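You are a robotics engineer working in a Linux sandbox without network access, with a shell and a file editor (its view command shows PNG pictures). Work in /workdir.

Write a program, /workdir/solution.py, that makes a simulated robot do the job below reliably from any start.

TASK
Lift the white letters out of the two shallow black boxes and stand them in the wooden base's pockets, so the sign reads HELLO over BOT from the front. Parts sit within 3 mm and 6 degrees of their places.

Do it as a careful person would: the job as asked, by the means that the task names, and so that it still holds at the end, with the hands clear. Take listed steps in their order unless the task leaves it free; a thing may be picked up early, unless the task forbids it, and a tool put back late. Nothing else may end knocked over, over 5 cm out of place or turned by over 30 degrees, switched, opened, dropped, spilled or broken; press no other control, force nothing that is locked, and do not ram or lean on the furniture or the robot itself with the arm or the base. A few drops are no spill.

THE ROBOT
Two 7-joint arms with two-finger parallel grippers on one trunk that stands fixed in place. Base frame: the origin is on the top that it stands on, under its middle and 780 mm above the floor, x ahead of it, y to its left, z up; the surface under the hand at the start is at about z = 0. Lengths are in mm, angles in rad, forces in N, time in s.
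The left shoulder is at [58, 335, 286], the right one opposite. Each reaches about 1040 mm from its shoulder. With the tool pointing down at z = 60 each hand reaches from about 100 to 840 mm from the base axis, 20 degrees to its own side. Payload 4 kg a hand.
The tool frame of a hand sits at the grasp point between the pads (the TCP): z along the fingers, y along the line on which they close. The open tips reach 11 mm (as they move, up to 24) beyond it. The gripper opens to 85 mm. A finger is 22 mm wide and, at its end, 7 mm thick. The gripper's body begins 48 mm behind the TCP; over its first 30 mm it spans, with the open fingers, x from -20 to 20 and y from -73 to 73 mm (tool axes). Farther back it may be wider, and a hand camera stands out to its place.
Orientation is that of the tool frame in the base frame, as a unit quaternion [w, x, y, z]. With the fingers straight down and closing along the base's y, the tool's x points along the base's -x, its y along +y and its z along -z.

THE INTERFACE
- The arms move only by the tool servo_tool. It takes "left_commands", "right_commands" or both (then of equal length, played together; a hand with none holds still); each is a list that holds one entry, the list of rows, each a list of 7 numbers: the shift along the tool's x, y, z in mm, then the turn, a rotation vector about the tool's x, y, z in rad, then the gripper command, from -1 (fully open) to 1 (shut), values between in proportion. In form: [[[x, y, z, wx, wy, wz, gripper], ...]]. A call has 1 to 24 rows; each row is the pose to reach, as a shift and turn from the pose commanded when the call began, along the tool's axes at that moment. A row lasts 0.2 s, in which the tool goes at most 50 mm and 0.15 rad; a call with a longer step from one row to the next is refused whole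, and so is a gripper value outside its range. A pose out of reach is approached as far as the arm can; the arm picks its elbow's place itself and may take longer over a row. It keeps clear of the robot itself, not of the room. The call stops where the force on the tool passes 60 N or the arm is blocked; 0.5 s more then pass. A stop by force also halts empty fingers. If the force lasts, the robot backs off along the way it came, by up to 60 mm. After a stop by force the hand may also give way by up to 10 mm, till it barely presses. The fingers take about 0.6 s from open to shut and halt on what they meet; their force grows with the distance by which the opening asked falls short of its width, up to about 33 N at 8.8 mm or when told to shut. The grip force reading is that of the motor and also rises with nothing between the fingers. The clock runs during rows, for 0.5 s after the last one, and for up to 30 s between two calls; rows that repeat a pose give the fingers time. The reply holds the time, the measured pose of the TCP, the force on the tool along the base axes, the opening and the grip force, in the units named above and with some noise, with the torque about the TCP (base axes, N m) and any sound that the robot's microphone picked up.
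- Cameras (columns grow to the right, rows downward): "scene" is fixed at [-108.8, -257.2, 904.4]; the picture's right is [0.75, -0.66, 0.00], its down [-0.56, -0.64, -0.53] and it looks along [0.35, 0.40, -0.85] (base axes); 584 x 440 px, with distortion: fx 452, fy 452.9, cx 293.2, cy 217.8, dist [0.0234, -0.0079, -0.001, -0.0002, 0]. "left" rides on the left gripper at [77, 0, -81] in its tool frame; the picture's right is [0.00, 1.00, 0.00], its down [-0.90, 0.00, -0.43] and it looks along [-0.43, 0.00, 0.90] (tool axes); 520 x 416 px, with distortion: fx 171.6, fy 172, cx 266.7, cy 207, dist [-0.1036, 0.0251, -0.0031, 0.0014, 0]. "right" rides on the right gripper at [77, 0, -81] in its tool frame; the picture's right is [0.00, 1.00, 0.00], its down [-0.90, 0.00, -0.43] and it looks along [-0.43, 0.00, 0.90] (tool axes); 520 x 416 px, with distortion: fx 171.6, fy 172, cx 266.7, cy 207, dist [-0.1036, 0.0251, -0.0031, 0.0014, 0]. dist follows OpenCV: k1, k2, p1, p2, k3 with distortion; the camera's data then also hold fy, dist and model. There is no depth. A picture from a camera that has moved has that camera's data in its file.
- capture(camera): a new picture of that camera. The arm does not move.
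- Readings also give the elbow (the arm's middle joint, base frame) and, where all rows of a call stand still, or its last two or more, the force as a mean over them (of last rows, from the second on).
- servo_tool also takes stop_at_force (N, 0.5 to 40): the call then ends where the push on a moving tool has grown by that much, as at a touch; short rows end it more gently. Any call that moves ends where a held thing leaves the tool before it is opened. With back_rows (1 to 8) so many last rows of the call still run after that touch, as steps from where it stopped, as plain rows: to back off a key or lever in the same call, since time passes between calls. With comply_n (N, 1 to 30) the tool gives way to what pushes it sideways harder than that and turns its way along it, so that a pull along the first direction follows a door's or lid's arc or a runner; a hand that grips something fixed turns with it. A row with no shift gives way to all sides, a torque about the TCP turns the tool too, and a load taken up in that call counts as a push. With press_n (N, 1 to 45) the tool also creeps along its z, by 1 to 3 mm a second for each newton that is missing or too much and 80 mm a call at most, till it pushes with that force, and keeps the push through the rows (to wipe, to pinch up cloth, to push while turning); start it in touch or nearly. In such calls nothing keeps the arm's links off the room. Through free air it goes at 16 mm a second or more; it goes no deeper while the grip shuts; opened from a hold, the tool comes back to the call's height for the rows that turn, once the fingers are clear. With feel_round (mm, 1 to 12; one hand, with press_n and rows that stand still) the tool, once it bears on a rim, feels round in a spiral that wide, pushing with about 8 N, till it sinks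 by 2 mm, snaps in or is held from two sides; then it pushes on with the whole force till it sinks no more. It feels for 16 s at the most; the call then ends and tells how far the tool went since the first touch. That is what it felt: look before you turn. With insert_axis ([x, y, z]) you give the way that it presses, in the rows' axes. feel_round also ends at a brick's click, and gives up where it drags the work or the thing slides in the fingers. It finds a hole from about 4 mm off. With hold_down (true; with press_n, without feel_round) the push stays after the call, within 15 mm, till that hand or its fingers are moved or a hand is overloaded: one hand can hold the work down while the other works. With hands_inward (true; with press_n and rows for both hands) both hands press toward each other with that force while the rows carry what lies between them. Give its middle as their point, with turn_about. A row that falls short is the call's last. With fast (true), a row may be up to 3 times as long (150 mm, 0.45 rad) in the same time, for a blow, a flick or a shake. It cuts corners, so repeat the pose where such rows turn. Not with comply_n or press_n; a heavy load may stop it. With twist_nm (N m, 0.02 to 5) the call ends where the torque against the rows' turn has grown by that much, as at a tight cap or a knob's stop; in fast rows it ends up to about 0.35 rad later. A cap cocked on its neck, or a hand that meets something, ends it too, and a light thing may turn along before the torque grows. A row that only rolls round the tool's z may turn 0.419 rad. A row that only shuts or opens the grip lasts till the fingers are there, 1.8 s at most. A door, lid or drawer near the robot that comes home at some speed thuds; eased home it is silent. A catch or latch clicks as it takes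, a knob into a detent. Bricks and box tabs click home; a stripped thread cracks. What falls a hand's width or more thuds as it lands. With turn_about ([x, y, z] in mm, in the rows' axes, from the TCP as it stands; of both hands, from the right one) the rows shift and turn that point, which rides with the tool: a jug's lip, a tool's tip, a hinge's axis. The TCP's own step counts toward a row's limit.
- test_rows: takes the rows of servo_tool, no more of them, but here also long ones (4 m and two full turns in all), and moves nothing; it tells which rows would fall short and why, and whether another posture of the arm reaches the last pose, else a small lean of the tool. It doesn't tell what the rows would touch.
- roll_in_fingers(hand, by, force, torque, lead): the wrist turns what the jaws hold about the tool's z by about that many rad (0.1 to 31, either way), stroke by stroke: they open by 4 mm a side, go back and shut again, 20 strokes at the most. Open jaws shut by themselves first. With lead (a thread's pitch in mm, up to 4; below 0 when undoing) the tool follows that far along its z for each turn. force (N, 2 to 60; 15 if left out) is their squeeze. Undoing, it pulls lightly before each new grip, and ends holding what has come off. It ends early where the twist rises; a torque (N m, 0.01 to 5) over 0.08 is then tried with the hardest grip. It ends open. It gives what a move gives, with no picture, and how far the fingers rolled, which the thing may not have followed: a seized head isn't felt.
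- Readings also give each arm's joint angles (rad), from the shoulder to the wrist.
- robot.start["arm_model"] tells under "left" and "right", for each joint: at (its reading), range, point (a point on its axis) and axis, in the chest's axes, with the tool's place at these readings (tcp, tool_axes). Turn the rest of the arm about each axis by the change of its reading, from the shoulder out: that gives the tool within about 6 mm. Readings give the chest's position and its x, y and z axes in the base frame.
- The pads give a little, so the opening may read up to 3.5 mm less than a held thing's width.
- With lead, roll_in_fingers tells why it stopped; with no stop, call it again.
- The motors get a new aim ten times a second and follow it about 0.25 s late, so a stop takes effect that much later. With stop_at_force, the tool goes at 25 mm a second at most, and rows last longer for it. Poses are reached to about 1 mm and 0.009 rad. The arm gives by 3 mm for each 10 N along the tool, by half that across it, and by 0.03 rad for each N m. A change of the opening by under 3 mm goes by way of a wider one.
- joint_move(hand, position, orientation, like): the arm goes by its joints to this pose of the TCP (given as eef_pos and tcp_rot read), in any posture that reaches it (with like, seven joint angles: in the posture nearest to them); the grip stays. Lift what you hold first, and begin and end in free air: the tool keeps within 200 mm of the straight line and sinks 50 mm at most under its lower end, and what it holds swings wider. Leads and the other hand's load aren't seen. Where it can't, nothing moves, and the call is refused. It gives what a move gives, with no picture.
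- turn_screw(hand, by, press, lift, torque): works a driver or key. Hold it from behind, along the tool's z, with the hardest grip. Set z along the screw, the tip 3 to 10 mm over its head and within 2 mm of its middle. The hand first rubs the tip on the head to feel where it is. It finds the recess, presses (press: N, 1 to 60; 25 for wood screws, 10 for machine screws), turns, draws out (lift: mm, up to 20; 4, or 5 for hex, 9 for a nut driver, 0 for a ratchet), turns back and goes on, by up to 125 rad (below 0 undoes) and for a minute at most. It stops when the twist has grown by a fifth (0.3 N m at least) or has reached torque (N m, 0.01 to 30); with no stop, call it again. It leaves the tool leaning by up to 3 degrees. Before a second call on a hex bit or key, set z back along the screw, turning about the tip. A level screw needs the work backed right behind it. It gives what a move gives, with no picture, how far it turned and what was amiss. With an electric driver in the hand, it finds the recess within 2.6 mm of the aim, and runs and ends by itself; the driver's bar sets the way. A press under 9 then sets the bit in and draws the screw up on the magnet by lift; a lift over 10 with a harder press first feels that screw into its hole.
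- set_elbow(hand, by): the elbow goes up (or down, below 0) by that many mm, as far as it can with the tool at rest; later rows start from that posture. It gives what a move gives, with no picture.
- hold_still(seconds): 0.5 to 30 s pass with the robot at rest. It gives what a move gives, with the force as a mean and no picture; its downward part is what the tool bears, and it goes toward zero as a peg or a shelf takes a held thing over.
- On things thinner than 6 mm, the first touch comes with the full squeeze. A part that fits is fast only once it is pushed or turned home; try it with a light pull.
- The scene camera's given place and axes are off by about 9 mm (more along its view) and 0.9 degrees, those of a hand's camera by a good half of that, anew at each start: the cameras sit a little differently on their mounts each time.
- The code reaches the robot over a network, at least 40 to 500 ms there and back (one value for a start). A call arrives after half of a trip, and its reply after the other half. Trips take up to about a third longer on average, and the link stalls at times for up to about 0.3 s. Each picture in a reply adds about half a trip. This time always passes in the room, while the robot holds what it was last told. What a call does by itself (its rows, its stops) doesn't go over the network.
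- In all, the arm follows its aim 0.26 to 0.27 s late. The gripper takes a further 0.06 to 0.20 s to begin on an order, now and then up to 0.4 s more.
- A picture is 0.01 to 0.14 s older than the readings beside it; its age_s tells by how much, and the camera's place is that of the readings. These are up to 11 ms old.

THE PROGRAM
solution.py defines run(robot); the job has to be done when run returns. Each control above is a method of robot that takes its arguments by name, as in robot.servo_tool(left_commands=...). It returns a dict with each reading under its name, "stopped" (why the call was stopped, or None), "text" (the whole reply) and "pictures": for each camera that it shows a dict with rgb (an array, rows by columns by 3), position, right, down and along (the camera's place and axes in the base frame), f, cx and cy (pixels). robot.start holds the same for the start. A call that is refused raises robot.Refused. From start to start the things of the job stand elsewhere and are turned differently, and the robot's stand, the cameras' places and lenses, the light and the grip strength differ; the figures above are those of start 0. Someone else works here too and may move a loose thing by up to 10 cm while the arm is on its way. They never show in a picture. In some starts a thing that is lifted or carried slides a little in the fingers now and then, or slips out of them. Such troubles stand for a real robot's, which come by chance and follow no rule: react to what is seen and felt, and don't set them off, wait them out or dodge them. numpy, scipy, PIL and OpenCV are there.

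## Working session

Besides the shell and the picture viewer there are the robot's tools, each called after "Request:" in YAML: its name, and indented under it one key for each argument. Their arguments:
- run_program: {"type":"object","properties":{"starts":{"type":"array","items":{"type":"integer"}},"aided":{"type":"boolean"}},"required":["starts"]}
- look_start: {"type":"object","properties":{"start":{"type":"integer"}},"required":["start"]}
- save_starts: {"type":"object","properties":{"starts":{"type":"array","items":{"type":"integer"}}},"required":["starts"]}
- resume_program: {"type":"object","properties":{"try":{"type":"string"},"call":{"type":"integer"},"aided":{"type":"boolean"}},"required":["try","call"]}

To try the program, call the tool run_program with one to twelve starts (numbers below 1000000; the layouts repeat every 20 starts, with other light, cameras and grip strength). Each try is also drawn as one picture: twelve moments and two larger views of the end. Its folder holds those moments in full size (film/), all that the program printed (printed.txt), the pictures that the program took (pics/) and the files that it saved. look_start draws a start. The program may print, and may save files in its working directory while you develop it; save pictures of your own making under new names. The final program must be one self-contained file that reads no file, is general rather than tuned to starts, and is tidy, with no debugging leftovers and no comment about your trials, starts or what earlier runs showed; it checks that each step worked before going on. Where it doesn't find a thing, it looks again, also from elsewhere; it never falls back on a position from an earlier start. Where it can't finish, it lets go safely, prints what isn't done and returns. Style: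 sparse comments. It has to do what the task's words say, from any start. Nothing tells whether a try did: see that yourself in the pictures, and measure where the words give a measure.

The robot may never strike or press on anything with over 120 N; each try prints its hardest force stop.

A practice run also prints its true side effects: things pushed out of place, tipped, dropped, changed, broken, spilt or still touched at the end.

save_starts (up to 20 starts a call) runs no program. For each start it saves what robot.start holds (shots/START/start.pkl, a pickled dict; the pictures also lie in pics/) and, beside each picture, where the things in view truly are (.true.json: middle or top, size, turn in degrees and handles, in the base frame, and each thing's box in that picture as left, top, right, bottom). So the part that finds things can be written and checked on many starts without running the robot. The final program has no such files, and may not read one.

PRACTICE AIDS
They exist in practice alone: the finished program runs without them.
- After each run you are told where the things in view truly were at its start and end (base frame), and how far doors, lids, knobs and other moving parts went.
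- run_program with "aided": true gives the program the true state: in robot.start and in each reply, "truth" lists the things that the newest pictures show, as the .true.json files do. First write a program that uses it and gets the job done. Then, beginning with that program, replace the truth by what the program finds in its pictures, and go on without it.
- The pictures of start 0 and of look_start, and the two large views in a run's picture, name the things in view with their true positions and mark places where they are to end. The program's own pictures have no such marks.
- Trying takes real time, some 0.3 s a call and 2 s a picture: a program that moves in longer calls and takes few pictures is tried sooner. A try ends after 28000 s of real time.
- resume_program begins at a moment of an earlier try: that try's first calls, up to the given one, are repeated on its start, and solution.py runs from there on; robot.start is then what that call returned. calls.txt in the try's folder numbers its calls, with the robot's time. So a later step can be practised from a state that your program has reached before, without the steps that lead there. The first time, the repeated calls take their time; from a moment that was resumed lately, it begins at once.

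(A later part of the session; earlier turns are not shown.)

```bash
cd /workdir && cat src/d_arm.py src/e_plan.py
```

```text
# ---------------------------------------------------------------- arms

OPEN, SHUT = 85.0, 0.0
TOOL_DOWN = np.diag([-1.0, 1.0, -1.0])


def pointing_down(camera_side, lean=0.0):
    """Tool rotation with its camera toward the given heading; a lean above 0 raises the camera."""
    return rz(camera_side + 180) @ TOOL_DOWN @ ry(lean)


def way_out(tool):
    """The steepest direction along the pads."""
    return unit(UP - tool[2, 1] * tool[:3, 1])


@functools.lru_cache(None)
def hand_points(opening):
    """Points on the fingers, gripper, camera and wrist, in the tool's frame."""
    half = opening / 2
    tip = np.sqrt(57.15 ** 2 - (half - 4.9) ** 2) - 32
    finger = np.array([(20, 0, -48), (19, 13, -48), (11, half + 6, tip - 44), (11, half, tip - 37), (11, half, tip),
                       (11, half + 7.5, tip), (11, half + 8, tip - 18), (13, half + 14, tip - 30),
                       (14, half + 31, tip - 50), (20, 72, -76), (30, 45, -100)])
    outline = np.concatenate([np.linspace(a, b, int(np.linalg.norm(b - a) / 7) + 1, endpoint=False)
                              for a, b in zip(finger, finger[1:])])
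    fingers = [outline * [across, side, 1] for across in (-1, -0.33, 0.33, 1) for side in (-1, 1)]
    wrist = [rz(angle) @ (radius, 0, z) for angle in range(0, 360, 30)
             for radius, z in ((40, -78), (42, -110), (50, -145), (50, -200), (60, -270), (60, -350))]
    camera = CAMERA_IN_TOOL + 22 * np.array(list(itertools.product((-1, 0, 1), repeat=3)))
    return np.concatenate([*fingers, wrist, camera])


class Arm:
    def __init__(self, robot, name):
        self.robot, self.name = robot, name
        self.side = 1 if name == "left" else -1
        self.mount = np.zeros(6)
        self.opening = OPEN
        self.parked = False
        self._read_model(robot.start)
        self._note(robot.start)

    def _read_model(self, start):
        model = start["arm_model"][self.name]
        chest = frame(np.array(start["chest axes"]).T, start["chest position"])
        pose, points, axes = chest, [], []
        for point, axis, at in zip(np.array(model["point"]), unit(np.array(model["axis"])), model["at"]):
            points.append(apply(pose, point))
            axes.append(pose[:3, :3] @ axis)
            back = rot(-at * axis)
            pose = pose @ frame(back, point - back @ point)
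        upright = pose @ frame(np.array(model["tool_axes"]).T, model["tcp"])
        self.shoulder = np.array([*points[0][:2], points[1][2]])
        self.lengths = np.diff([points[1][2], points[3][2], points[5][2], upright[2, 3]])
        self.signs = np.sign(np.array(axes)[:, 1] + np.array(axes)[:, 2])
        self.upright = upright[:3, :3]
        self.limits = np.array(model["range"])

    def _note(self, reply):
        w, x, y, z = reply[self.name + "_tcp_rot"]
        self.pose = frame(Rotation.from_quat([x, y, z, w]).as_matrix(), reply[self.name + "_eef_pos"])
        self.joints = np.array(reply[self.name + "_joint angles"])
        self.width = reply[self.name + "_gripper_width"]
        self.stopped = reply["stopped"]

    def posture(self, pose):
        """Joint angles with the elbow up, or None where the pose is not well within reach."""
        upper, fore, hand = self.lengths
        wrist = pose[:3, 3] - hand * pose[:3, 2] - self.shoulder
        cosine = (wrist @ wrist - upper ** 2 - fore ** 2) / (2 * upper * fore)
        if not np.cos(self.limits[3, 1] - 0.045) < cosine < np.cos(0.4):
            return None
        elbow = np.arccos(cosine)
        swing = np.arctan2(wrist[1], wrist[0])
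        lift = np.arctan2(np.hypot(*wrist[:2]), wrist[2]) - np.arctan2(fore * np.sin(elbow), upper + fore * cosine)
        m = (rot(UP * swing) @ rot([0, lift + elbow, 0])).T @ pose[:3, :3] @ self.upright.T
        joints = self.signs * [swing, lift, 0, elbow, np.arctan2(m[1, 2], m[0, 2]),
                               np.arccos(np.clip(m[2, 2], -1, 1)), np.arctan2(m[2, 1], -m[2, 0])]
        free = np.all(np.abs(joints[[0, 1, 4, 5, 6]]) < self.limits[[0, 1, 4, 5, 6], 1] - 0.12)
        return joints if free and joints[5] > 0.25 and abs(joints[4]) < 1.5 else None

    def _unwound_yaw(self, pose):
        joints = self.joints if pose is self.pose else self.posture(pose)
        if joints is None:
            near = heading(pose[:3, 3] - self.shoulder) - 90
        else:
            joints = joints * self.signs
            near = np.degrees(joints[0] + joints[2] + joints[4] * np.cos(joints[1] + joints[3]) - joints[6]) - 90
        return near + (heading(pose[:3, 1]) - near + 180) % 360 - 180

    def _line(self, start, goal, step):
        """Poses along a straight line; the tool turns the way that keeps the last joint within its range."""
        yaws = [self._unwound_yaw(pose) for pose in (start, goal)]
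        leans = [rz(-yaw) @ pose[:3, :3] for yaw, pose in zip(yaws, (start, goal))]
        lean = turn_of(leans[0].T @ leans[1])
        shift = goal[:3, 3] - start[:3, 3]
        turn = np.radians(abs(yaws[1] - yaws[0])) + np.linalg.norm(lean)
        count = max(1, int(np.ceil(1.25 * max(np.linalg.norm(shift) / step, turn / 0.135))))
        speed = np.minimum(1, np.minimum(np.arange(count) + 0.5, np.arange(count)[::-1] + 0.5) / (0.18 * count))
        return [frame(rz(yaws[0] + t * (yaws[1] - yaws[0])) @ leans[0] @ rot(t * lean), start[:3, 3] + t * shift)
                for t in np.cumsum(speed) / speed.sum()]

    def path(self, goals, step=38.0):
        return [pose for start, goal in zip([self.pose, *goals], goals) for pose in self._line(start, goal, step)]

    def _send(self, poses, **options):
        grip = float(np.clip(1 - 2 * self.opening / OPEN, -1, 1))
        steps = [inverse(self.pose) @ pose for pose in poses]
        rows = [[*map(float, step[:3, 3]), *map(float, turn_of(step[:3, :3])), grip] for step in steps]
        try:
            self._note(self.robot.servo_tool(**{self.name + "_commands": [rows]}, **options))
        except self.robot.Refused as refusal:
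            raise Trouble(f"the {self.name} arm refused a move: {refusal}") from None

    def _follow(self, goals, step, **options):
        """Runs along straight lines through the goals. False where it was stopped or fell short."""
        poses = self.path(goals, step)
        while poses:
            part, poses = poses[:22], poses[22:]
            self._send(part + part[-1:], **options)
            distance, angle = apart(self.pose, part[-1])
            if self.stopped or distance > 9 or angle > 3:
                return False
            poses = poses and self._line(self.pose, poses[0], step) + poses[1:]
        return True

    def move(self, *goals, step=38.0):
        if not self._follow(goals, step):
            raise Trouble(f"the {self.name} arm did not arrive ({self.stopped or 'out of reach'})")

    def creep(self, *goals):
        """Moves gently, and halts at the first touch."""
        self._follow(goals, 5.0, stop_at_force=6)

    def feel_down(self):
        """Presses lightly and spirals till what it holds sinks in."""
        self._send([self.pose] * 3, press_n=10, feel_round=4, insert_axis=(-self.pose[2, :3]).tolist())

    def grip(self, opening):
        self.opening = opening
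        self._send([self.pose] * 3)

    def swing(self, goal):
        """Goes to the pose by the joints, into the posture with the elbow up."""
        like = self.posture(goal)
        if like is None:
            return False
        x, y, z, w = Rotation.from_matrix(goal[:3, :3]).as_quat().tolist()
        try:
            self._note(self.robot.joint_move(hand=self.name, position=goal[:3, 3].tolist(), orientation=[w, x, y, z],
                                             like=like.tolist()))
        except self.robot.Refused:
            return False
        return not self.stopped and apart(self.pose, goal)[0] < 9

    def straighten(self):
        like = self.posture(self.pose)
        if like is not None and np.abs(like - self.joints).max() > 0.5:
            self.swing(self.pose)

    def view(self):
        return View(self, self.robot.capture(camera=self.name)["pictures"][self.name])

    def parking_way(self):
        """Poses that lead round the outside of the shoulder, clear of the work."""
        return [at_height(frame(pointing_down(self.side * camera), self.shoulder + rz(self.side * swing) @ [r, 0, 0]), z)
                for swing, r, z, camera in ((0, 200, 320, 0), (55, 180, 340, 10), (100, 200, 340, 100))]


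# ---------------------------------------------------------------- planning

APPROACH_GAP, RELEASE_GAP = 11, 7

Move = collections.namedtuple("Move", "arm letter grasp width goal")
Goal = collections.namedtuple("Goal", "pose seat cost")


@functools.lru_cache(None)
def grasps_of(kind):
    """Tool poses in the letter's frame at which both pads bear on it, with their widths and costs."""
    shape, ticks = LETTERS[kind], np.arange(-32, 33)
    solid = shape.distance(np.stack(np.meshgrid(ticks, ticks, ticks, indexing="ij"), axis=-1)) <= 0
    asides, depths = np.arange(-24, 25, 2), np.arange(-42, 7, 4)
    pad_x, pad_z = np.meshgrid(np.linspace(-10, 10, 6), np.arange(-36, 21, 2))
    on_pad = [(pad_z >= -12 - slide) & (pad_z <= 20 - slide) for slide in (0, 12, 24)]
    found = []
    for axis, angle in itertools.product(range(3), range(0, 360, 5)):
        closing, forward = np.eye(3)[axis], rot(np.radians(angle) * np.eye(3)[axis])[:, axis - 1]
        sideways = np.cross(closing, forward)
        x, z = asides[:, None, None] + pad_x, depths[:, None, None, None] + pad_z
        cells = np.int32(np.round(np.delete(sideways, axis) * x[..., None] + np.delete(forward, axis) * z[..., None]))
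        cells = tuple(np.moveaxis(cells.clip(-32, 32) + 32, -1, 0))
        faces = [np.where(np.moveaxis(solid, axis, -1), side * ticks, -99).max(axis=-1)[cells] for side in (1, -1)]
        reaches = [face[..., on_pad[0]].max(axis=-1) for face in faces]
        bears = np.all([(face > -99) & (np.abs(face - reach[..., None, None]) < 1.5)
                        for face, reach in zip(faces, reaches)], axis=0)
        shares = np.array([bears[..., part].mean(axis=-1) for part in on_pad])
        middle = (bears * x)[..., on_pad[0]].mean(axis=-1) / (shares[0] + 1e-9)
        costs = (12 * (1 - shares / 0.4).clip(0).sum(axis=0) + 0.5 * np.abs(middle - shape.weight_point @ sideways)
                 + np.where(shares[0] < 0.1, np.inf, 0 if axis == 1 else 10))
        for i, row in enumerate(costs):
            for _ in range(3):
                j = row.argmin()
                if np.isfinite(row[j]):
                    centre = asides[j] * sideways + depths[i] * forward + (reaches[0] - reaches[1])[i, j] / 2 * closing
                    found += [(frame(np.c_[sideways, closing, forward] * [flip, flip, 1], centre),
                               reaches[0][i, j] + reaches[1][i, j], row[j]) for flip in (1, -1)]
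                    row[max(0, j - 3):j + 4] = np.inf
    return tuple(map(np.array, zip(*found)))


def lean_cost(degrees):
    return np.where(degrees < 62, 0.3 * degrees + (degrees / 14) ** 2, np.inf)


class Scene:
    """What is known of the things on the table, and which moves fit between them."""

    def __init__(self, base, arms):
        self.base, self.arms = base, arms
        self.boxes, self.letters = [], []
        self.into_backdrop = inverse(base.pose)

    def others(self, letter=None):
        return [self.base, *self.boxes, *(other for other in self.letters if other is not letter)]

    def seat_poses(self, seat):
        kind, place = SEATS[seat]
        return [self.base.pose @ frame(turn, place) for turn in LETTERS[kind].symmetries]

    def empty_seats(self):
        return sorted(set(range(len(SEATS))) - {letter.seat for letter in self.letters})

    def room(self, points):
        """Distance to the robot's own posts and to the zone behind the base, where the leaflet stands."""
        local = apply(self.into_backdrop, points)
        posts = [(np.zeros(2), 65)] + [(arm.shoulder, 75) for arm in self.arms]
        return np.min([np.maximum(138 + 0.36 * local[..., 2] - local[..., 1], local[..., 2] - 275)]
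                      + [span(points, spot) - radius for spot, radius in posts], axis=0)

    def clearance(self, points, without=None):
        gap = points[:, 2].min()
        for thing in self.others(without):
            near = points[np.linalg.norm(points - thing.place, axis=1) < thing.shape.radius + 15]
            gap = thing.distance(near).min(initial=gap)
        return gap

    def raised(self, tool, points, margin, within=np.inf, way=UP):
        """The tool pose, lifted till the points that it carries are above the base and the letters near it."""
        top = max([BASE_TOP] + [letter.heights().max() for letter in self.letters
                                if span(letter.place, tool[:3, 3]) < within])
        return shifted(tool, way / way[2] * max(0, top + margin - apply(tool, points)[:, 2].min()))

    def hover(self, tool, opening):
        return self.raised(tool, hand_points(opening), 16, 150, way_out(tool))

    def floors(self, place):
        """The heights of the surfaces round this place."""
        probes = np.r_[place[:2], 0] + grid(26, 13)
        tops = [np.zeros(len(probes))] + [z * (self.base.distance(probes + UP * (z - 1)) < 0) for z in (24, BASE_TOP)]
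        tops += [BOX_FLOOR * (box.distance(probes + UP * (BOX_FLOOR - 1)) < 0) for box in self.boxes]
        return np.unique(np.max(tops, axis=0))

    def strain(self, arm, tool, width, gap, letter, pose):
        """The cost of having the hand round the letter at this pose; infinite where it can't get there."""
        postures = []
        for rise in (0, 60, max(60, 215 - tool[2, 3])):
            postures.append(arm.posture(shifted(tool, UP * rise)))
            if postures[-1] is None:
                return np.inf
        hand = apply(tool, hand_points(width + gap))
        swept = np.concatenate([hand + rise * way_out(tool) for rise in (0, 8, 18, 30, 45, 65)])
        room = self.room(hand).min()
        if room < 0 or letter.shape.distance(apply(inverse(pose), swept)).min() < 2:
            return np.inf
        free = self.clearance(np.concatenate([swept, apply(tool, hand_points(width))]), letter)
        postures = np.abs(postures)
        return (np.inf if free < 1.5 else 3 * max(0, gap - 3 - free) + 0.5 * max(0, 25 - room)
                + 8 * max(0, postures[:, 6].max() - 1.7) + 30 * max(0, 0.9 - postures[:, 3].min()))

    def has_space(self, letter, pose, margin):
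        """Whether the letter can come down to this pose."""
        points = np.concatenate([apply(pose, letter.shape.points) + UP * rise for rise in (0, 25, 50)])
        return all(other.distance(points).min() > margin for other in self.letters if other is not letter)

    def seat_goals(self, letter):
        """A back seat comes later than the one in front of it, which it would make hard to get at."""
        empty, goals = self.empty_seats(), []
        for seat in empty:
            x, y, _ = SEATS[seat][1]
            hampers = sum(np.interp(abs(SEATS[other][1][0] - x), (0, 70, 100), (150, 25, 0))
                          for other in empty if SEATS[other][1][1] < y)
            if SEATS[seat][0] == letter.kind:
                goals += [Goal(pose, seat, hampers + 0.06 * span(pose[:3, 3], letter.place))
                          for pose in self.seat_poses(seat) if self.has_space(letter, pose, 3)]
        return goals

    def box_goals(self, letter, rests):
        goals = []
        for box, spot in itertools.product(self.boxes, itertools.product((-38, 0, 38), repeat=2)):
            for rest, yaw in itertools.product(rests, range(0, 360, 30)):
                pose = letter.shape.resting(rz(yaw) @ rest, apply(box.pose, (*spot, BOX_FLOOR)))
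                if self.has_space(letter, pose, 12):
                    cost = 0.15 * np.linalg.norm(spot) + 0.03 * span(pose[:3, 3], letter.place)
                    goals.append(Goal(pose, None, cost))
        return goals

    def best_move(self, letter, goals, limit=np.inf):
        """The cheapest way to bring the letter to one of the goals with one grasp, and its cost."""
        grasps, widths, costs = grasps_of(letter.kind)
        costs = costs + lean_cost(slant(grasps[:, :3, 2] @ letter.pose[:3, :3].T))
        table = np.full((len(self.arms), len(goals), len(grasps)), np.inf)
        for j, goal in enumerate(goals):
            lean = slant(grasps[:, :3, 2] @ goal.pose[:3, :3].T)
            fits = goal.seat is None or (lean < 32) & (np.abs(grasps[:, 1, 1]) > 0.9)
            table[:, j] = np.where(fits, costs + goal.cost + lean_cost(lean), np.inf)
        for part, arm in zip(table, self.arms):
            part += 12 * arm.parked + 0.08 * span(letter.place, arm.shoulder)

        @functools.lru_cache(None)
        def pick_strain(i, k):
            return self.strain(self.arms[i], letter.pose @ grasps[k], widths[k], APPROACH_GAP, letter, letter.pose)

        best, hopeful = None, np.argwhere(table < limit)
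        for i, j, k in hopeful[np.argsort(table[table < limit])].tolist():
            if table[i, j, k] >= limit:
                break
            cost, pose = table[i, j, k] + pick_strain(i, k), goals[j].pose
            if cost < limit:
                cost += self.strain(self.arms[i], pose @ grasps[k], widths[k], RELEASE_GAP, letter, pose)
            if cost < limit:
                best, limit = Move(self.arms[i], letter, grasps[k], widths[k], goals[j]), cost
        return best, limit

    def first_move(self, letter, regrasps):
        """The first move of a way to a seat that sets the letter down in a box this many times."""
        if not regrasps:
            return self.best_move(letter, self.seat_goals(letter))[0]
        rests = letter.shape.rests[:1] if regrasps == 1 else letter.shape.rests[1:]
        goals, actual = self.box_goals(letter, rests), letter.pose
        for _ in range(8):
            move = self.best_move(letter, goals)[0]
            if move is None:
                return None
            letter.pose = move.goal.pose
            onward = self.first_move(letter, regrasps - 1)
            letter.pose = actual
            if onward:
                return move
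            goals = [goal for goal in goals if np.any(np.greater(apart(goal.pose, move.goal.pose), (45, 45)))]
        return None

    def next_move(self):
        loose = [letter for letter in self.letters if letter.seat is None]
        best, limit = None, np.inf
        for letter in loose:
            move, limit = self.best_move(letter, self.seat_goals(letter), limit)
            best = move or best
        for regrasps, letter in itertools.product((1, 2, 3), loose):
            best = best or self.first_move(letter, regrasps)
        return best

    def route(self, arm, start, end, points):
        """Poses from start to end that keep the wrist within reach and the hand out of the forbidden zones."""
        def detour(pose, radius, rise, upright):
            offset = pose[:3, 3] - arm.shoulder
            offset[:2] *= max(1, radius / np.linalg.norm(offset[:2]))
            rotation = pointing_down(heading(pose[:3, 1]) + 90) if upright else pose[:3, :3]
            return frame(rotation, arm.shoulder + offset + UP * rise)

        def faults(stops):
            return sum(arm.posture(pose) is None or self.room(apply(pose, points)).min() < 0
                       for pose in arm.path(stops))

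        routes = [[start, end]] + [[start, detour(start, *way), detour(end, *way), end]
                                   for way in itertools.product((270, 350, 450), (0, 90), (False, True))]
        return routes[0] if not faults(routes[0]) else min(routes, key=faults)
```

```bash
cd /workdir && cat src/f_job.py
```

```text
# ---------------------------------------------------------------- the job

class Job:
    def __init__(self, robot):
        self.arms = [Arm(robot, "left"), Arm(robot, "right")]
        self.scene = None
        self.missing = [kind for kind, _ in SEATS]
        self.fallen = set()
        self.doubts = []
        self.held = self.hold = self.width = None
        self.looks = 0

    # ------------------------------------------------ getting about

    def travel(self, arm, goal):
        points, margin, step = hand_points(arm.opening), 22, 38
        if self.held:
            points, margin, step = np.r_[points, apply(self.hold, self.held.shape.corners)], 40, 30
        start, end = (self.scene.raised(pose, points, margin) for pose in (arm.pose, goal))
        arm.move(*self.scene.route(arm, start, end, points), step=step)
        arm.straighten()
        if apart(arm.pose, goal)[0] > 5:
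            arm.move(goal, step=step)

    def park(self, arm):
        if not arm.parked:
            way = arm.parking_way()
            self.travel(arm, way[0])
            arm.opening = OPEN
            arm.move(*way[1:])
            arm.parked = True

    def use(self, arm):
        for other in self.arms:
            if other is not arm:
                self.park(other)
        if arm.parked:
            arm.move(*arm.parking_way()[1::-1])
            arm.parked = False

    def nearest_arm(self, place):
        return min(self.arms, key=lambda arm: span(place, arm.shoulder) + 200 * arm.parked)

    def look(self, arm, target, side, distance, height, lean):
        """A view of the target from about this side, as a list that is empty where the arm can't get there."""
        for turn, farther, tilt in itertools.product((0, 25, -25), (0, 40, -30), (0, 15, -15)):
            rotation = pointing_down(side + turn, lean + tilt)
            eye = np.r_[target[:2], height] + rz(side + turn) @ (distance + farther, 0, 0)
            tool = self.scene.raised(frame(rotation, eye - rotation @ CAMERA_IN_TOOL), hand_points(OPEN), 22)
            if arm.posture(tool) is not None and self.scene.room(apply(tool, hand_points(OPEN))).min() > 0:
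                self.use(arm)
                arm.opening = OPEN
                self.travel(arm, tool)
                return [arm.view()]
        return []

    def look_round(self, arm, place, turn=0):
        outward = heading(place - arm.shoulder) + turn
        return [view for side in (80, 0, -80)
                for view in self.look(arm, place, outward + arm.side * side, 110, 262, -10)]

    # ------------------------------------------------ finding things

    def overview(self):
        """Finds the base from high above, and gives the views."""
        for arm in self.arms:
            arm.move(at_height(arm.pose, max(380, arm.pose[2, 3])))
        for x, y, z, turn in ((260, 230, 340, 0), (300, 180, 400, -35), (240, 280, 380, 35)):
            views = [arm.view() for arm in self.arms
                     if arm.swing(frame(pointing_down(arm.side * turn), (x, arm.side * y, z)))]
            base = find_base(views) if views else None
            if base and base.match > 0.2:
                self.scene = Scene(base, self.arms)
                return views
        raise Trouble("the wooden base was not found")

    def survey(self):
        high_views = self.overview()
        scene, base = self.scene, self.scene.base
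        spots = [find_box(high_views, spot).place for spot in box_spots(high_views, base)]
        base_views, box_views = [], []
        for arm in self.arms[::-1]:
            box_views += [(spot, self.look_round(arm, spot)) for spot in spots if (spot - base.place)[1] * arm.side > 0]
            for side in (0, -90, -150):
                base_views += self.look(arm, base.place, arm.side * side, 50, 262, 0)
        if not base_views or calibrate(base, base_views).match < 0.35:
            raise Trouble("the base's pockets could not be made out")
        scene.into_backdrop = inverse(base.pose)
        for spot, views in box_views:
            if views:
                self.note_box(views, spot)
                self.find_letters(views, spot, thorough=False)

    def note_box(self, views, spot):
        box = find_box(views, spot)
        if box.match > 0.35:
            self.scene.boxes = [other for other in self.scene.boxes if span(other.place, box.place) > 170] + [box]

    def note_base(self, views):
        """Follows the base, and the letters seated in it, where it has been moved."""
        base = self.scene.base
        poses = [base.pose @ frame(rz(yaw)) for yaw in range(-45, 46, 2)]
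        fit = best_fit(BASE, [base.pose] + sweep(BASE, poses, grid(110, 4), views, 3, 3), views, FIXED_HEIGHT,
                       self.scene.letters, reaches=(6, 4, 3, 2, 2))
        if fit.match > 0.35 and np.any(np.greater(apart(fit.pose, base.pose), (3, 1))):
            for letter in self.scene.letters:
                if letter.seat is not None:
                    letter.pose = fit.pose @ inverse(base.pose) @ letter.pose
            base.pose = fit.pose

    def explain(self, fit, views, others):
        """Takes the letter as seated, or as resting on a floor, unless the views clearly show it otherwise."""
        scene, shape = self.scene, fit.shape
        taken = [other.seat for other in others]
        guesses = [(pose, SEATED, seat) for seat, (kind, _) in enumerate(SEATS) if kind == fit.kind
                   and seat not in taken for pose in scene.seat_poses(seat)]
        rest = max((rest @ turn for rest in shape.rests for turn in shape.symmetries),
                   key=lambda rotation: rotation[2] @ fit.pose[2, :3])
        level = rot(np.cross(fit.pose[:3, :3] @ rest[2], UP)) @ fit.pose[:3, :3]
        guesses += [(shape.resting(level, np.r_[fit.place[:2], z]), RESTING, None) for z in scene.floors(fit.place)]
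        for pose, spread, seat in guesses:
            distance, angle = apart(pose, fit.pose)
            if distance < 7 and angle < 14:
                guess = refine(Thing(shape, pose, fit.kind), views, spread, others)
                if distance < 2 and angle < 3 or guess.match > fit.match - 0.06:
                    guess.seat = seat
                    return guess
        return fit

    def find_letters(self, views, centre, thorough):
        """Fits the missing letters to the white things round this place."""
        scene = self.scene

        def upright(kind, spot):
            return fit_resting(kind, np.eye(3), np.r_[spot[:2], BOX_FLOOR], views, scene.others())

        def resting(kind, spot):
            fits = [fit_resting(kind, rest, np.r_[spot[:2], z], views, scene.others())
                    for rest in LETTERS[kind].rests for z in scene.floors(spot)]
            bonus = 5 if kind in self.fallen else 50
            return max(fits, key=lambda fit: fit.score + bonus * (fit.pose[2, 2] > 0.99))

        def leaning(kind, spot):
            return fit_leaning(kind, spot, views, scene.others())

        for search in (resting, leaning) if thorough else (upright,):
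            heights = range(15, 125, 12) if thorough else [BOX_FLOOR + HIGH - 4]
            points, white = white_spots(views, centre, 125, heights, scene.letters)
            spots = peaks(points, white * (scene.room(points) > 0), 0.3, 42, min(7, len(self.missing) + 1))
            fits = [search(kind, spot) for spot in spots for kind in sorted(set(self.missing))]
            for fit in sorted(fits, key=lambda fit: -fit.score):
                apart_from_others = all(other.distance(apply(fit.pose, fit.shape.points)).min() > -5
                                        for other in scene.letters)
                if fit.kind in self.missing and fit.match > 0.5 and fit.seen > 150 and apart_from_others:
                    if thorough:
                        fit = self.explain(refine(fit, views, FREE, scene.others()), views, scene.others())
                    self.missing.remove(fit.kind)
                    scene.letters.append(fit)

    def recheck(self, letter, views):
        """Brings a known letter up to date, or notes it as missing."""
        others = self.scene.others(letter)
        fit = self.explain(refine(letter, views, FREE, others), views, others)
        if fit.seen < 100:
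            return
        if fit.match > 0.45:
            letter.pose, letter.seat = fit.pose, fit.seat
        else:
            self.scene.letters.remove(letter)
            self.missing.append(letter.kind)

    def review(self, place):
        """Looks round a place, each time from other sides, and brings what is known of it up to date."""
        scene = self.scene
        views = self.look_round(self.nearest_arm(place), place, (0, 30, -30)[self.looks % 3])
        self.looks += 1
        if not views:
            return
        if scene.base.distance(place[None] * [1, 1, 0])[0] < 40:
            self.note_base(views)
        elif all(span(box.place, place) > 200 or rate(box, views, scene.letters).match < 0.3 for box in scene.boxes):
            self.note_box(views, place)
        for letter in [letter for letter in scene.letters if span(letter.place, place) < 150]:
            self.recheck(letter, views)
        self.find_letters(views, place, thorough=True)

    def hiding_places(self):
        places = [apply(self.scene.base.pose, (x, y, 0)) for y in (0, -150) for x in (-100, 100, -280, 280, -440, 440)]
        return [box.place for box in self.scene.boxes] + places

    # ------------------------------------------------ handling letters

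    def confirm(self, letter, view):
        starts = [letter.pose] + sweep(letter.shape, [letter.pose], grid(30, 2), [view], 1.5, 1)
        fit = best_fit(letter.shape, starts, [view], RESTING, self.scene.others(letter), letter.kind)
        if fit.match < 0.45 or np.any(np.greater(apart(fit.pose, letter.pose), (7, 10))):
            raise Trouble(f"the {letter.kind} is not where it was seen")
        letter.pose = fit.pose

    def confirm_neighbours(self, letter, view):
        for other in self.scene.letters:
            if other is not letter and span(other.place, letter.place) < 150:
                fit = refine(other, [view], RESTING, self.scene.others(other))
                if fit.seen > 120 and fit.match < 0.3:
                    raise Trouble(f"the {other.kind} beside the {letter.kind} is not where it was seen")

    def pick(self, move):
        arm, letter, scene = move.arm, move.letter, self.scene
        self.use(arm)
        arm.opening = move.width + APPROACH_GAP
        self.travel(arm, scene.hover(letter.pose @ move.grasp, arm.opening))
        view = arm.view()
        self.confirm(letter, view)
        self.confirm_neighbours(letter, view)
        tool = letter.pose @ move.grasp
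        arm.creep(scene.hover(tool, arm.opening), tool)
        if apart(arm.pose, tool)[0] > 5:
            raise Trouble(f"the fingers met something on the way to the {letter.kind}")
        self.confirm(letter, arm.view())
        arm.grip(SHUT)
        if abs(arm.width - move.width) > 5:
            raise Trouble(f"the fingers did not close on the {letter.kind}")

        # The pads centre and square the letter; only what lies in their plane remains of the error.
        error = inverse(arm.pose) @ letter.pose @ move.grasp
        self.hold = frame(rot(turn_of(error[:3, :3]) * [0, 1, 0]), error[:3, 3] * [1, 0, 1]) @ inverse(move.grasp)
        self.held, self.width = letter, move.width
        scene.letters.remove(letter)

    def track(self, arm, tolerance=2.5):
        """Checks that the letter is still held, and follows it where it has slid."""
        letter = self.held
        if abs(arm.width - self.width) > 6:
            raise Trouble(f"the {letter.kind} slipped out")
        view = arm.view()
        letter.pose = arm.pose @ self.hold
        fit = fit_in_hand(letter, view, self.scene.others())
        if fit.match > 0.4 and max(apart(fit.pose, letter.pose)) > tolerance:
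            letter.pose, self.hold = fit.pose, inverse(arm.pose) @ fit.pose
        return view

    def holding_at(self, pose, rise):
        return shifted(pose, UP * rise) @ inverse(self.hold)

    def height_over(self, arm, pose):
        return (arm.pose @ self.hold)[2, 3] - pose[2, 3]

    def insert(self, arm, pose):
        for tolerance in (2.5, 1, 1):
            arm.creep(self.holding_at(pose, self.height_over(arm, pose)), self.holding_at(pose, POCKET_DEPTH + 5))
            if not arm.stopped:
                arm.creep(self.holding_at(pose, POCKET_DEPTH + 3), self.holding_at(pose, -6))
            if 3 < self.height_over(arm, pose) < POCKET_DEPTH + 4:
                arm.feel_down()
            self.track(arm, tolerance)
            distance, angle = apart(self.held.pose, pose)
            if self.height_over(arm, pose) < 3.5 and distance < 8 and angle < 7:
                return
            arm.move(shifted(arm.pose, UP * 22), step=10)
            self.track(arm, 1)
        raise Trouble(f"the {self.held.kind} did not go into its pocket")

    def let_go(self, arm):
        letter = self.held
        letter.pose = arm.pose @ self.hold
        arm.grip(self.width + RELEASE_GAP)
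        self.held = None
        self.scene.letters.append(letter)
        arm.move(self.scene.hover(arm.pose, arm.opening), step=15)
        return letter

    def put(self, arm, goal):
        scene = self.scene
        self.travel(arm, self.holding_at(goal.pose, 38 if goal.seat is not None else 70))
        view = self.track(arm)
        if goal.seat is None:
            arm.creep(self.holding_at(goal.pose, 60), self.holding_at(goal.pose, -6))
        else:
            if refine(scene.base, [view], SEATED, scene.letters + [self.held]).match < 0.2:
                raise Trouble("the base is not where it was seen")
            self.insert(arm, goal.pose)
        letter = self.let_go(arm)
        letter.pose, letter.seat = goal.pose, goal.seat
        self.recheck(letter, [arm.view()])
        if letter not in scene.letters or letter.seat != goal.seat:
            raise Trouble(f"the {letter.kind} does not stand as it should")

    def carry_out(self, move):
        arm, places = move.arm, [move.letter.place]
        try:
            self.pick(move)
            self.travel(arm, self.holding_at(self.held.pose, 60))
            self.track(arm)
            places = []
            self.put(arm, move.goal)
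        except Trouble as trouble:
            print("Retrying:", trouble)
            self.doubts = (places or [arm.pose[:3, 3]]) + self.doubts
            self.free_hand(arm)

    def set_aside(self, arm):
        """Stands the held letter in a box, or where there is no way there, on what is below it."""
        letter, scene = self.held, self.scene
        rests = [rest @ turn for rest in letter.shape.rests for turn in letter.shape.symmetries]
        goals = scene.box_goals(letter, [max(rests, key=lambda rest: rest[2] @ (arm.pose @ self.hold)[2, :3])])
        costs = [goal.cost + scene.strain(arm, self.holding_at(goal.pose, 0), self.width, RELEASE_GAP, letter, goal.pose)
                 for goal in goals]
        if min(costs, default=np.inf) < np.inf:
            self.travel(arm, self.holding_at(goals[np.argmin(costs)].pose, 70))
        arm.creep(shifted(arm.pose, -UP * (apply(arm.pose @ self.hold, letter.shape.corners)[:, 2].min() + 5)))
        self.doubts.append(self.let_go(arm).place)

    def free_hand(self, arm):
        """Leaves the hand empty and above everything."""
        for _ in range(2):
            if self.held:
                arm.grip(SHUT)
                if arm.width < self.width - 8 and arm.width < 10:
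                    self.missing.append(self.held.kind)
                    self.fallen.add(self.held.kind)
                    self.held = None
                    self.doubts.insert(0, arm.pose[:3, 3])
                else:
                    with contextlib.suppress(Trouble):
                        self.set_aside(arm)
        if self.held:
            self.let_go(arm)
        if arm.opening == SHUT and arm.width > 10:
            arm.grip(min(OPEN, arm.width + APPROACH_GAP))
        if not arm.parked:
            arm.move(self.scene.hover(arm.pose, arm.opening), step=15)

    # ------------------------------------------------ the whole

    def inspect(self):
        """Looks at the sign from the front. True where every letter is seated."""
        scene = self.scene
        arm, front = self.nearest_arm(scene.base.place), heading(-scene.base.pose[:3, 1])
        views = [view for x in (-110, 0, 110)
                 for view in self.look(arm, apply(scene.base.pose, (x, 0, 0)), front, 120, 235, -15)]
        for letter in list(scene.letters) if views else ():
            self.recheck(letter, views)
            if letter not in scene.letters or letter.seat is None:
                self.doubts.append(letter.place)
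        return not scene.empty_seats()

    def work(self):
        self.survey()
        unsearched = self.hiding_places() * 2
        for _ in range(70):
            if self.doubts:
                place = self.doubts[0]
                self.doubts = [other for other in self.doubts if span(other, place) > 50]
                self.review(place)
            elif self.missing and unsearched:
                self.review(unsearched.pop(0))
            elif move := self.scene.next_move():
                unsearched = unsearched if self.missing else self.hiding_places() * 2
                self.carry_out(move)
            elif self.scene.empty_seats() or self.inspect():
                return

    def withdraw(self):
        for arm in self.arms if self.scene else ():
            with contextlib.suppress(Trouble):
                if not arm.parked:
                    self.free_hand(arm)
                    self.park(arm)


def run(robot):
    job = Job(robot)
    try:
        job.work()
    except Trouble as trouble:
        print("Stopped:", trouble)
    job.withdraw()
    empty = job.scene.empty_seats() if job.scene else range(len(SEATS))
    if empty:
        print("Not done:", ", ".join(f"the {SEATS[seat][0]} of {'HELLO' if seat < 5 else 'BOT'}" for seat in empty))
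    else:
        print("The sign reads HELLO over BOT.")
```

```bash
cd /workdir && cat dev_log.py dev_views.py && cat lib.py && cat s5.py && cat s3.py && ls runs runs/008* | head -80; nproc; free -g
```

```text
# ---- dev only
import pickle,inspect,traceback,time
np.set_printoptions(precision=1,suppress=True,linewidth=200)
_run=run; LOG=[]; JOB=[]; DEV={}
_init=Job.__init__
def init(s,robot): _init(s,robot); JOB.append(s)
Job.__init__=init
def tag(): return '<'.join(f.function for f in inspect.stack(0)[2:9] if f.function not in ('<listcomp>','<module>','work','run','view','_follow','_send','carry_out','wrapped','_run'))
def snapshot():
    j=JOB[0]; sc=j.scene
    if sc is None: return {}
    return dict(base=sc.base.pose,boxes=[b.pose for b in sc.boxes],letters=[(l.kind,l.pose,l.seat) for l in sc.letters],held=j.held and j.held.kind,hold=j.hold,missing=list(j.missing),mounts={a.name:a.mount for a in j.arms})
class Proxy:
    def __init__(s,r): s.r=r; s.Refused=r.Refused; s.n=0; s.truth=None
    def __getattr__(s,n): return getattr(s.r,n)
    def capture(s,camera):
        r=s.r.capture(camera=camera); s.n+=1; a=[a for a in JOB[0].arms if a.name==camera][0]; s.truth=r.get('truth')
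        LOG.append(dict(n=s.n,tag=tag(),hand=camera,pic=r['pictures'][camera],truth=r.get('truth'),pose=a.pose,width=a.width,keys=list(r),now=r.get(camera+'_eef_pos'),**snapshot())); return r
    def joint_move(s,**k):
        s.n+=1; r=s.r.joint_move(**k); s.note(r,k['hand'],{}); return r
    def servo_tool(s,**k):
        s.n+=1; r=s.r.servo_tool(**k); s.note(r,'left' if 'left_commands' in k else 'right',k); return r
    def note(s,r,h,k):
        extra=[l for l in r['text'].split('\n') if not l.startswith(('left_','right_','chest','time','truth'))]
        CALLS.append('%d t%.0f %s %s %s w%.0f F%s J%s %s'%(s.n,r['time_s'],h[0],tag(),np.array(r[h+'_eef_pos']),r[h+'_gripper_width'],np.array(r[h+'_contact_force']),np.array(r[h+'_joint angles']),[e[:200] for e in extra] or ''))
CALLS=[]
def wrap(cls,name,after=None,before=None):
    f=getattr(cls,name)
    def wrapped(*a,**k):
        if before: before(*a,**k)
        r=f(*a,**k)
        if after: after(r,*a,**k)
        return r
    setattr(cls,name,wrapped)
def say(*a): CALLS.append('   '+' '.join(map(str,a)))
wrap(Job,'carry_out',before=lambda s,m:say('==',m.arm.name,m.letter.kind,m.letter.place,'->',m.goal.seat,m.goal.pose[:3,3],'grasp',m.grasp[:3,3],m.width,'lean',slant((m.letter.pose@m.grasp)[:3,2]).round()))
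wrap(Job,'recheck',after=lambda r,s,l,v:say('recheck',l.kind,l.place,l.seat,l in s.scene.letters))
wrap(Job,'find_letters',after=lambda r,s,*a,**k:say('found',[(l.kind,l.place,round(l.match,2),round(slant(-l.pose[:3,2]))) for l in s.scene.letters if l.seat is None],'missing',s.missing))
wrap(Job,'track',after=lambda r,s,a,*x:say('hold',s.hold[:3,3],slant(-s.held.pose[:3,2]).round(1)))
wrap(Job,'review',before=lambda s,p:say('review',p))
def run(robot):
    t=time.process_time(); DEV['robot']=Proxy(robot)
    try: _run(DEV['robot'])
    except Exception: traceback.print_exc(); print(traceback.format_exc())
    finally:
        pickle.dump(LOG,open('log.pkl','wb')); open('trace.txt','w').write('\n'.join(CALLS)+'\n')
        print('calls',DEV['robot'].n,'pics',len(LOG),'cpu',round(time.process_time()-t),'feels',sum('feel_down' in c for c in CALLS))
def extra_views(r,s):
    sc=s.scene; arm=s.nearest_arm(sc.base.place); front=heading(-sc.base.pose[:3,1])
    if not DEV.get('extra'):
        DEV['extra']=1
        for x in (110,0,-110): s.look(arm,apply(sc.base.pose,(x,0,0)),front+180,118,245,0)
wrap(Job,'inspect',after=extra_views)
import pickle,time,glob
import numpy as np
exec(''.join(open('/workdir/src/'+f).read() for f in ('a_head.py','b_models.py','c_vision.py','c_search.py','d_arm.py','e_plan.py','f_job.py')))
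from mont import mont
np.set_printoptions(precision=2,suppress=True,linewidth=200)
RUNS=['005_start7']+['007_start%d'%s for s in (101,113,114,119,110,117)]
class FA:
    def __init__(s,n): s.name=n; s.mount=np.zeros(6)
def load(run): 
    L=pickle.load(open('/workdir/runs/%s/log.pkl'%run,'rb')); arms={h:FA(h) for h in('left','right')}
    return L,arms
def mkview(l,arms):
    a=arms[l['hand']]; a.pose=l['pose']; a.width=l['width']; return View(a,l['pic'])
def tletters(l): return [Thing(LETTERS[t['name'][-1].upper()],frame(rz(t['yaw']),t['centre']),t['name'][-1].upper()) for t in l['truth'] if t['size'][1]==34 and t['name'][-1] in 'helobt']
def tbase(L):
    b=[t for l in L[:8] for t in l['truth'] if t['name']=='stepped sign base'][0]
    return Thing(BASE,frame(rz(b['yaw']),[*b['centre'][:2],0]))
def draw(view,things,others=(),z=2,crop=None):
    im=cv2.resize(np.uint8((view.grey/255)**.7*255),None,fx=z,fy=z,interpolation=cv2.INTER_CUBIC); im=np.dstack([im]*3)
    for t in things:
        o=[x for x in others if x is not t and np.linalg.norm(x.place-t.place)>12]
        _,px,n,_,_=expected_edges(t.shape,t.pose,view,o); _,_,off,cl,_=matched_edges(t,view,2,o)
        for p,e,c in zip(px,off,cl):
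            cv2.circle(im,tuple(np.int32(((p+.5)*z-.5)*8)),6,(0,255,0) if c>.5 and abs(e)<1 else (255,0,0),-1,cv2.LINE_AA,3)
    if crop is not None:
        c=np.int32(view.project(crop[0])*z); r=crop[1]*z; im=cv2.copyMakeBorder(im,r,r,r,r,cv2.BORDER_CONSTANT); c=c.clip(0,[650*z,400*z]); im=im[c[1]:c[1]+2*r,c[0]:c[0]+2*r]
    return im
import json
def layout(n):
    s=pickle.load(open('/workdir/shots/%d/start.pkl'%n,'rb'))
    class R: start=s
    arms=[Arm(R,'left'),Arm(R,'right')]; T={}
    for f in glob.glob('/workdir/shots/%d/pics/*.true.json'%n):
        for t in json.load(open(f))['things']: T[t['name'],tuple(t['centre'])]=t
    T=list(T.values()); b=([t for t in T if t['name']=='stepped sign base']+[dict(yaw=-90,centre=[t['centre'][0]-246,t['centre'][1]+68]) for t in T if t['name']=='letter m']+[dict(yaw=-90,centre=[t['centre'][0]-235,t['centre'][1]-205]) for t in T if t['name']=='sign leaflet'])[0]
    sc=Scene(Thing(BASE,frame(rz(b['yaw']),[*b['centre'][:2],0])),arms); sc.letters=tletters({'truth':T})
    sc.boxes=[Thing(BOX,frame(rz(t['yaw']),[*t['centre'][:2],0])) for t in T if t['name']=='shallow letter box']
    for side in (1,-1):
        P=np.array([l.place for l in sc.letters if (l.place[1]-sc.base.place[1])*side>0]); c=P.mean(0)
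        if not any(np.linalg.norm(b.place[:2]-c[:2])<90 for b in sc.boxes):
            d=P-c; yaw=np.degrees(np.angle(np.sum((d[:,0]+1j*d[:,1])**4)))/4-45; sc.boxes.append(Thing(BOX,frame(rz(yaw),[*c[:2],0])))
    return sc
def setarm(a,pose):
    a.pose=pose; j=a.posture(pose)
    if j is not None: a.joints=j
def simulate(sc,verbose=True):
    out=[]; sc.arms[1].parked=True
    for step in range(14):
        if not [l for l in sc.letters if l.seat is None]: break
        t=time.time(); m=sc.next_move(); t=time.time()-t
        if m is None: out.append('STUCK '+''.join(l.kind for l in sc.letters if l.seat is None)); break
        for a in sc.arms: a.parked=a is not m.arm
        L=m.letter; pick,put=L.pose@m.grasp,m.goal.pose@m.grasp
        s1=sc.strain(m.arm,pick,m.width,11,L,L.pose); s2=sc.strain(m.arm,put,m.width,7,L,m.goal.pose)
        sc.letters.remove(L); pts=np.r_[hand_points(m.width),apply(inverse(m.grasp),L.shape.corners)]
        a=m.arm; st,en=sc.raised(pick,pts,40),sc.raised(put,pts,40); setarm(a,st); r=sc.route(a,st,en,pts)
        bad=sum(a.posture(p) is None or sc.room(apply(p,pts)).min()<0 for p in a.path(r))
        out.append('%s%s>%s(%d,%d l%d/%d s%d/%d%s%s%s)'%(a.name[0],L.kind,m.goal.seat,m.grasp[0,3],m.grasp[2,3],slant(pick[:3,2]),slant(put[:3,2]),s1,s2,' via' if len(r)>2 else '',' BAD%d'%bad if bad else '',' t%.0f'%t if t>2 else ''))
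        L.pose=m.goal.pose; L.seat=m.goal.seat; sc.letters.append(L)
    return out
OFF=np.array([-.3,.55,0])
def views_of(run):
    """yield (log entry, view) with calibrated mounts"""
    L,arms=load(run)
    m=L[-1]['mounts'] if 'mounts' in L[-1] else pickle.load(open('/workdir/mounts.pkl','rb'))[run][0]
    for h in arms: arms[h].mount=m[h]
    return L,arms
def traw(l): return [t for t in l['truth'] if t['size'][1]==34 and t['name'][-1] in 'helobt']
from s3 import *
S={}
def judge(g,V,o,multi,sp):
    ax=g.pose[:3,:3]
    st=[g.pose]+([g.pose@frame(ry(a),(a/2,0,3)) for a in(-8,8)]+[g.pose@frame(rx(a),(0,-a/2.5,3)) for a in(-12,12)] if multi else [])
    F=[refine(Thing(g.shape,p,g.kind),V,sp,o,(4,3,2,2),ax) for p in st]
    f=max(F,key=lambda f:f.score+(12 if f is F[0] else 0)); d=(f.place-g.place)@ax
    return [np.hypot(*d[:2]),abs(d[2]),np.degrees(np.arccos(min(1,f.pose[:3,2]@ax[:,2]))),f.match]
for run in ['008_start200','008_start203','008_start207']:
    L,arms=views_of(run); cnt={}; G=groups(L)
    if run[-3:]=='207':
        ins=[g for k,g in G if k=='inspect']; G=[('six',ins[0]+[g for k,g in G if k=='extra'][0])]+G
    for key,ls in G:
        cnt[key]=cnt.get(key,0)+1
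        if key=='inspect' and cnt[key]>2 or key=='review' and cnt[key]>8: continue
        V=[mkview(l,arms) for l in ls]; l=ls[-1]; base=Thing(BASE,l['base']); sc=Scene(base,[]); K=[Thing(LETTERS[k],p,k) for k,p,s in l['letters']]
        T=list({tuple(t.place):t for x in ls for t in tletters(x)}.values())
        for t in T:
            if t.place[2] not in(46,100): continue
            if span(t.place,l['pose'][:3,3])>(30 if key=='placed' else 150 if key=='review' else 999): continue
            seat=min(range(8),key=lambda s:span(sc.seat_poses(s)[0][:3,3],t.place)); P=sc.seat_poses(seat)[0]; o=[x for x in K if span(x.place,t.place)>20]+[base]
            for name,D in dict(ok=np.eye(4),end=frame(ry(8),(4,0,-4)),end2=frame(ry(-8),(-4,0,-4)),edge=frame(rx(13),(0,-5,-4)),roll=frame(ry(10),(2.5,0,0))).items():
                if (name=='roll')!=(t.kind=='O') and name not in('ok','edge'): continue
                for multi,sp in ((0,(3,3,2,3,3,3)),(0,FREE),(1,(3,3,2,3,3,3))):
                    S.setdefault((key,name[:3],multi,sp[0]),[]).append(judge(Thing(t.shape,P@D,t.kind),V,o,multi,sp))
for k in sorted(S):
    v=np.array(S[k]); seated=(v[:,0]<5)&(v[:,1]<2.6)&(v[:,2]<4.5)&(v[:,3]>.5)
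    print(k,len(v),'seated',seated.sum(),*(['max',v.max(0)[:3],'minmatch',v[:,3].min().round(2)] if k[1]=='ok' else [v[seated][:4].round(1).tolist()]))
from lib import *
import itertools as it
def groups(L):
    out=[]
    for l in L:
        key=l['tag'].split('<')[-1] if 'review' not in l['tag'] else 'review'
        if l['tag'].startswith('put') and not l['held']: out.append(('placed',[l]))
        elif l['tag'].startswith('look') and 'survey' not in l['tag']:
            key='review' if 'review' in l['tag'] else 'inspect' if 'extra' not in l['tag'] else 'extra'
            if out and out[-1][0]==key and len(out[-1][1])<3: out[-1][1].append(l)
            else: out.append((key,[l]))
    return out
if __name__=='__main__':
  S={}
  for run in ['008_start200','008_start203','008_start207']:
    L,arms=views_of(run); cnt={}
    for key,ls in groups(L):
        cnt[key]=cnt.get(key,0)+1
        if key=='inspect' and cnt[key]>2 or key=='review' and cnt[key]>8: continue
        V=[mkview(l,arms) for l in ls]; l=ls[-1]; base=Thing(BASE,l['base']); sc=Scene(base,[]); K=[Thing(LETTERS[k],p,k) for k,p,s in l['letters']]
        T=tletters(l); R=traw(l)
        if key!='placed' and span(base.place,l['pose'][:3,3])<260:
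            f=refine(base,V,FIXED_HEIGHT,K,reaches=(4,3,2,2)); tb=[t for x in ls for t in x['truth'] if t['name']=='stepped sign base']
            print(run[-3:],key,'base',f.place[:2]-base.place[:2],round(heading(f.pose[:3,0])-heading(base.pose[:3,0]),2),round(f.match,2),round(f.seen),tb and (tb[0]['centre'],tb[0]['yaw']))
            base.pose=f.pose
        for t,r in zip(T,R):
            if r['tilt'] or r['centre'][2] not in(46,100): continue
            if span(t.place,l['pose'][:3,3])>(30 if key=='placed' else 150 if key=='review' else 999): continue
            seat=min(range(8),key=lambda s:span(sc.seat_poses(s)[0][:3,3],t.place)); P=sc.seat_poses(seat)[0]; o=[x for x in K if span(x.place,t.place)>20]+[base]
            for name,D in dict(ok=np.eye(4),end=frame(ry(8),(4,0,-4)),end2=frame(ry(-8),(-4,0,-4)),edge=frame(rx(13),(0,-5,-4)),roll=frame(ry(12),(3,0,0))).items():
                if (name=='roll')!=(t.kind=='O') and name not in('ok','edge'): continue
                g=Thing(t.shape,P@D,t.kind); ax=P[:3,:3]
                f=refine(g,V,(4,4,4,5,5,5),o,(6,4,3,2,2),ax); tight=refine(g,V,SEATED,o)
                S.setdefault((key,name,t.kind=='O'),[]).append(np.r_[np.abs((f.place-g.place)@ax),np.abs(np.degrees(turn_of(f.pose[:3,:3]@g.pose[:3,:3].T)@ax)),f.match,f.match-tight.match])
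  for k in sorted(S):
    v=np.array(S[k]); print(k,len(v),*(['max',v.max(0),'minmatch',v[:,6].min().round(2)] if k[1]=='ok' else ['min',v.min(0),'med',np.median(v,0)]))
runs:
002_start1
003_start17
004_start10
005_start7
006_start7
007_start101
007_start110
007_start113
007_start114
007_start117
007_start119
008_start200
008_start203
008_start207

runs/008_start200:
calls.txt
film
film.png
log.pkl
pics
printed.txt
solution.py
trace.txt

runs/008_start203:
calls.txt
film
film.png
log.pkl
pics
printed.txt
solution.py
trace.txt

runs/008_start207:
calls.txt
film
film.png
log.pkl
pics
printed.txt
solution.py
trace.txt
2
               total        used        free      shared  buff/cache   available
Mem:               3           0           3           0           0           3
Swap:              0           0           0
```

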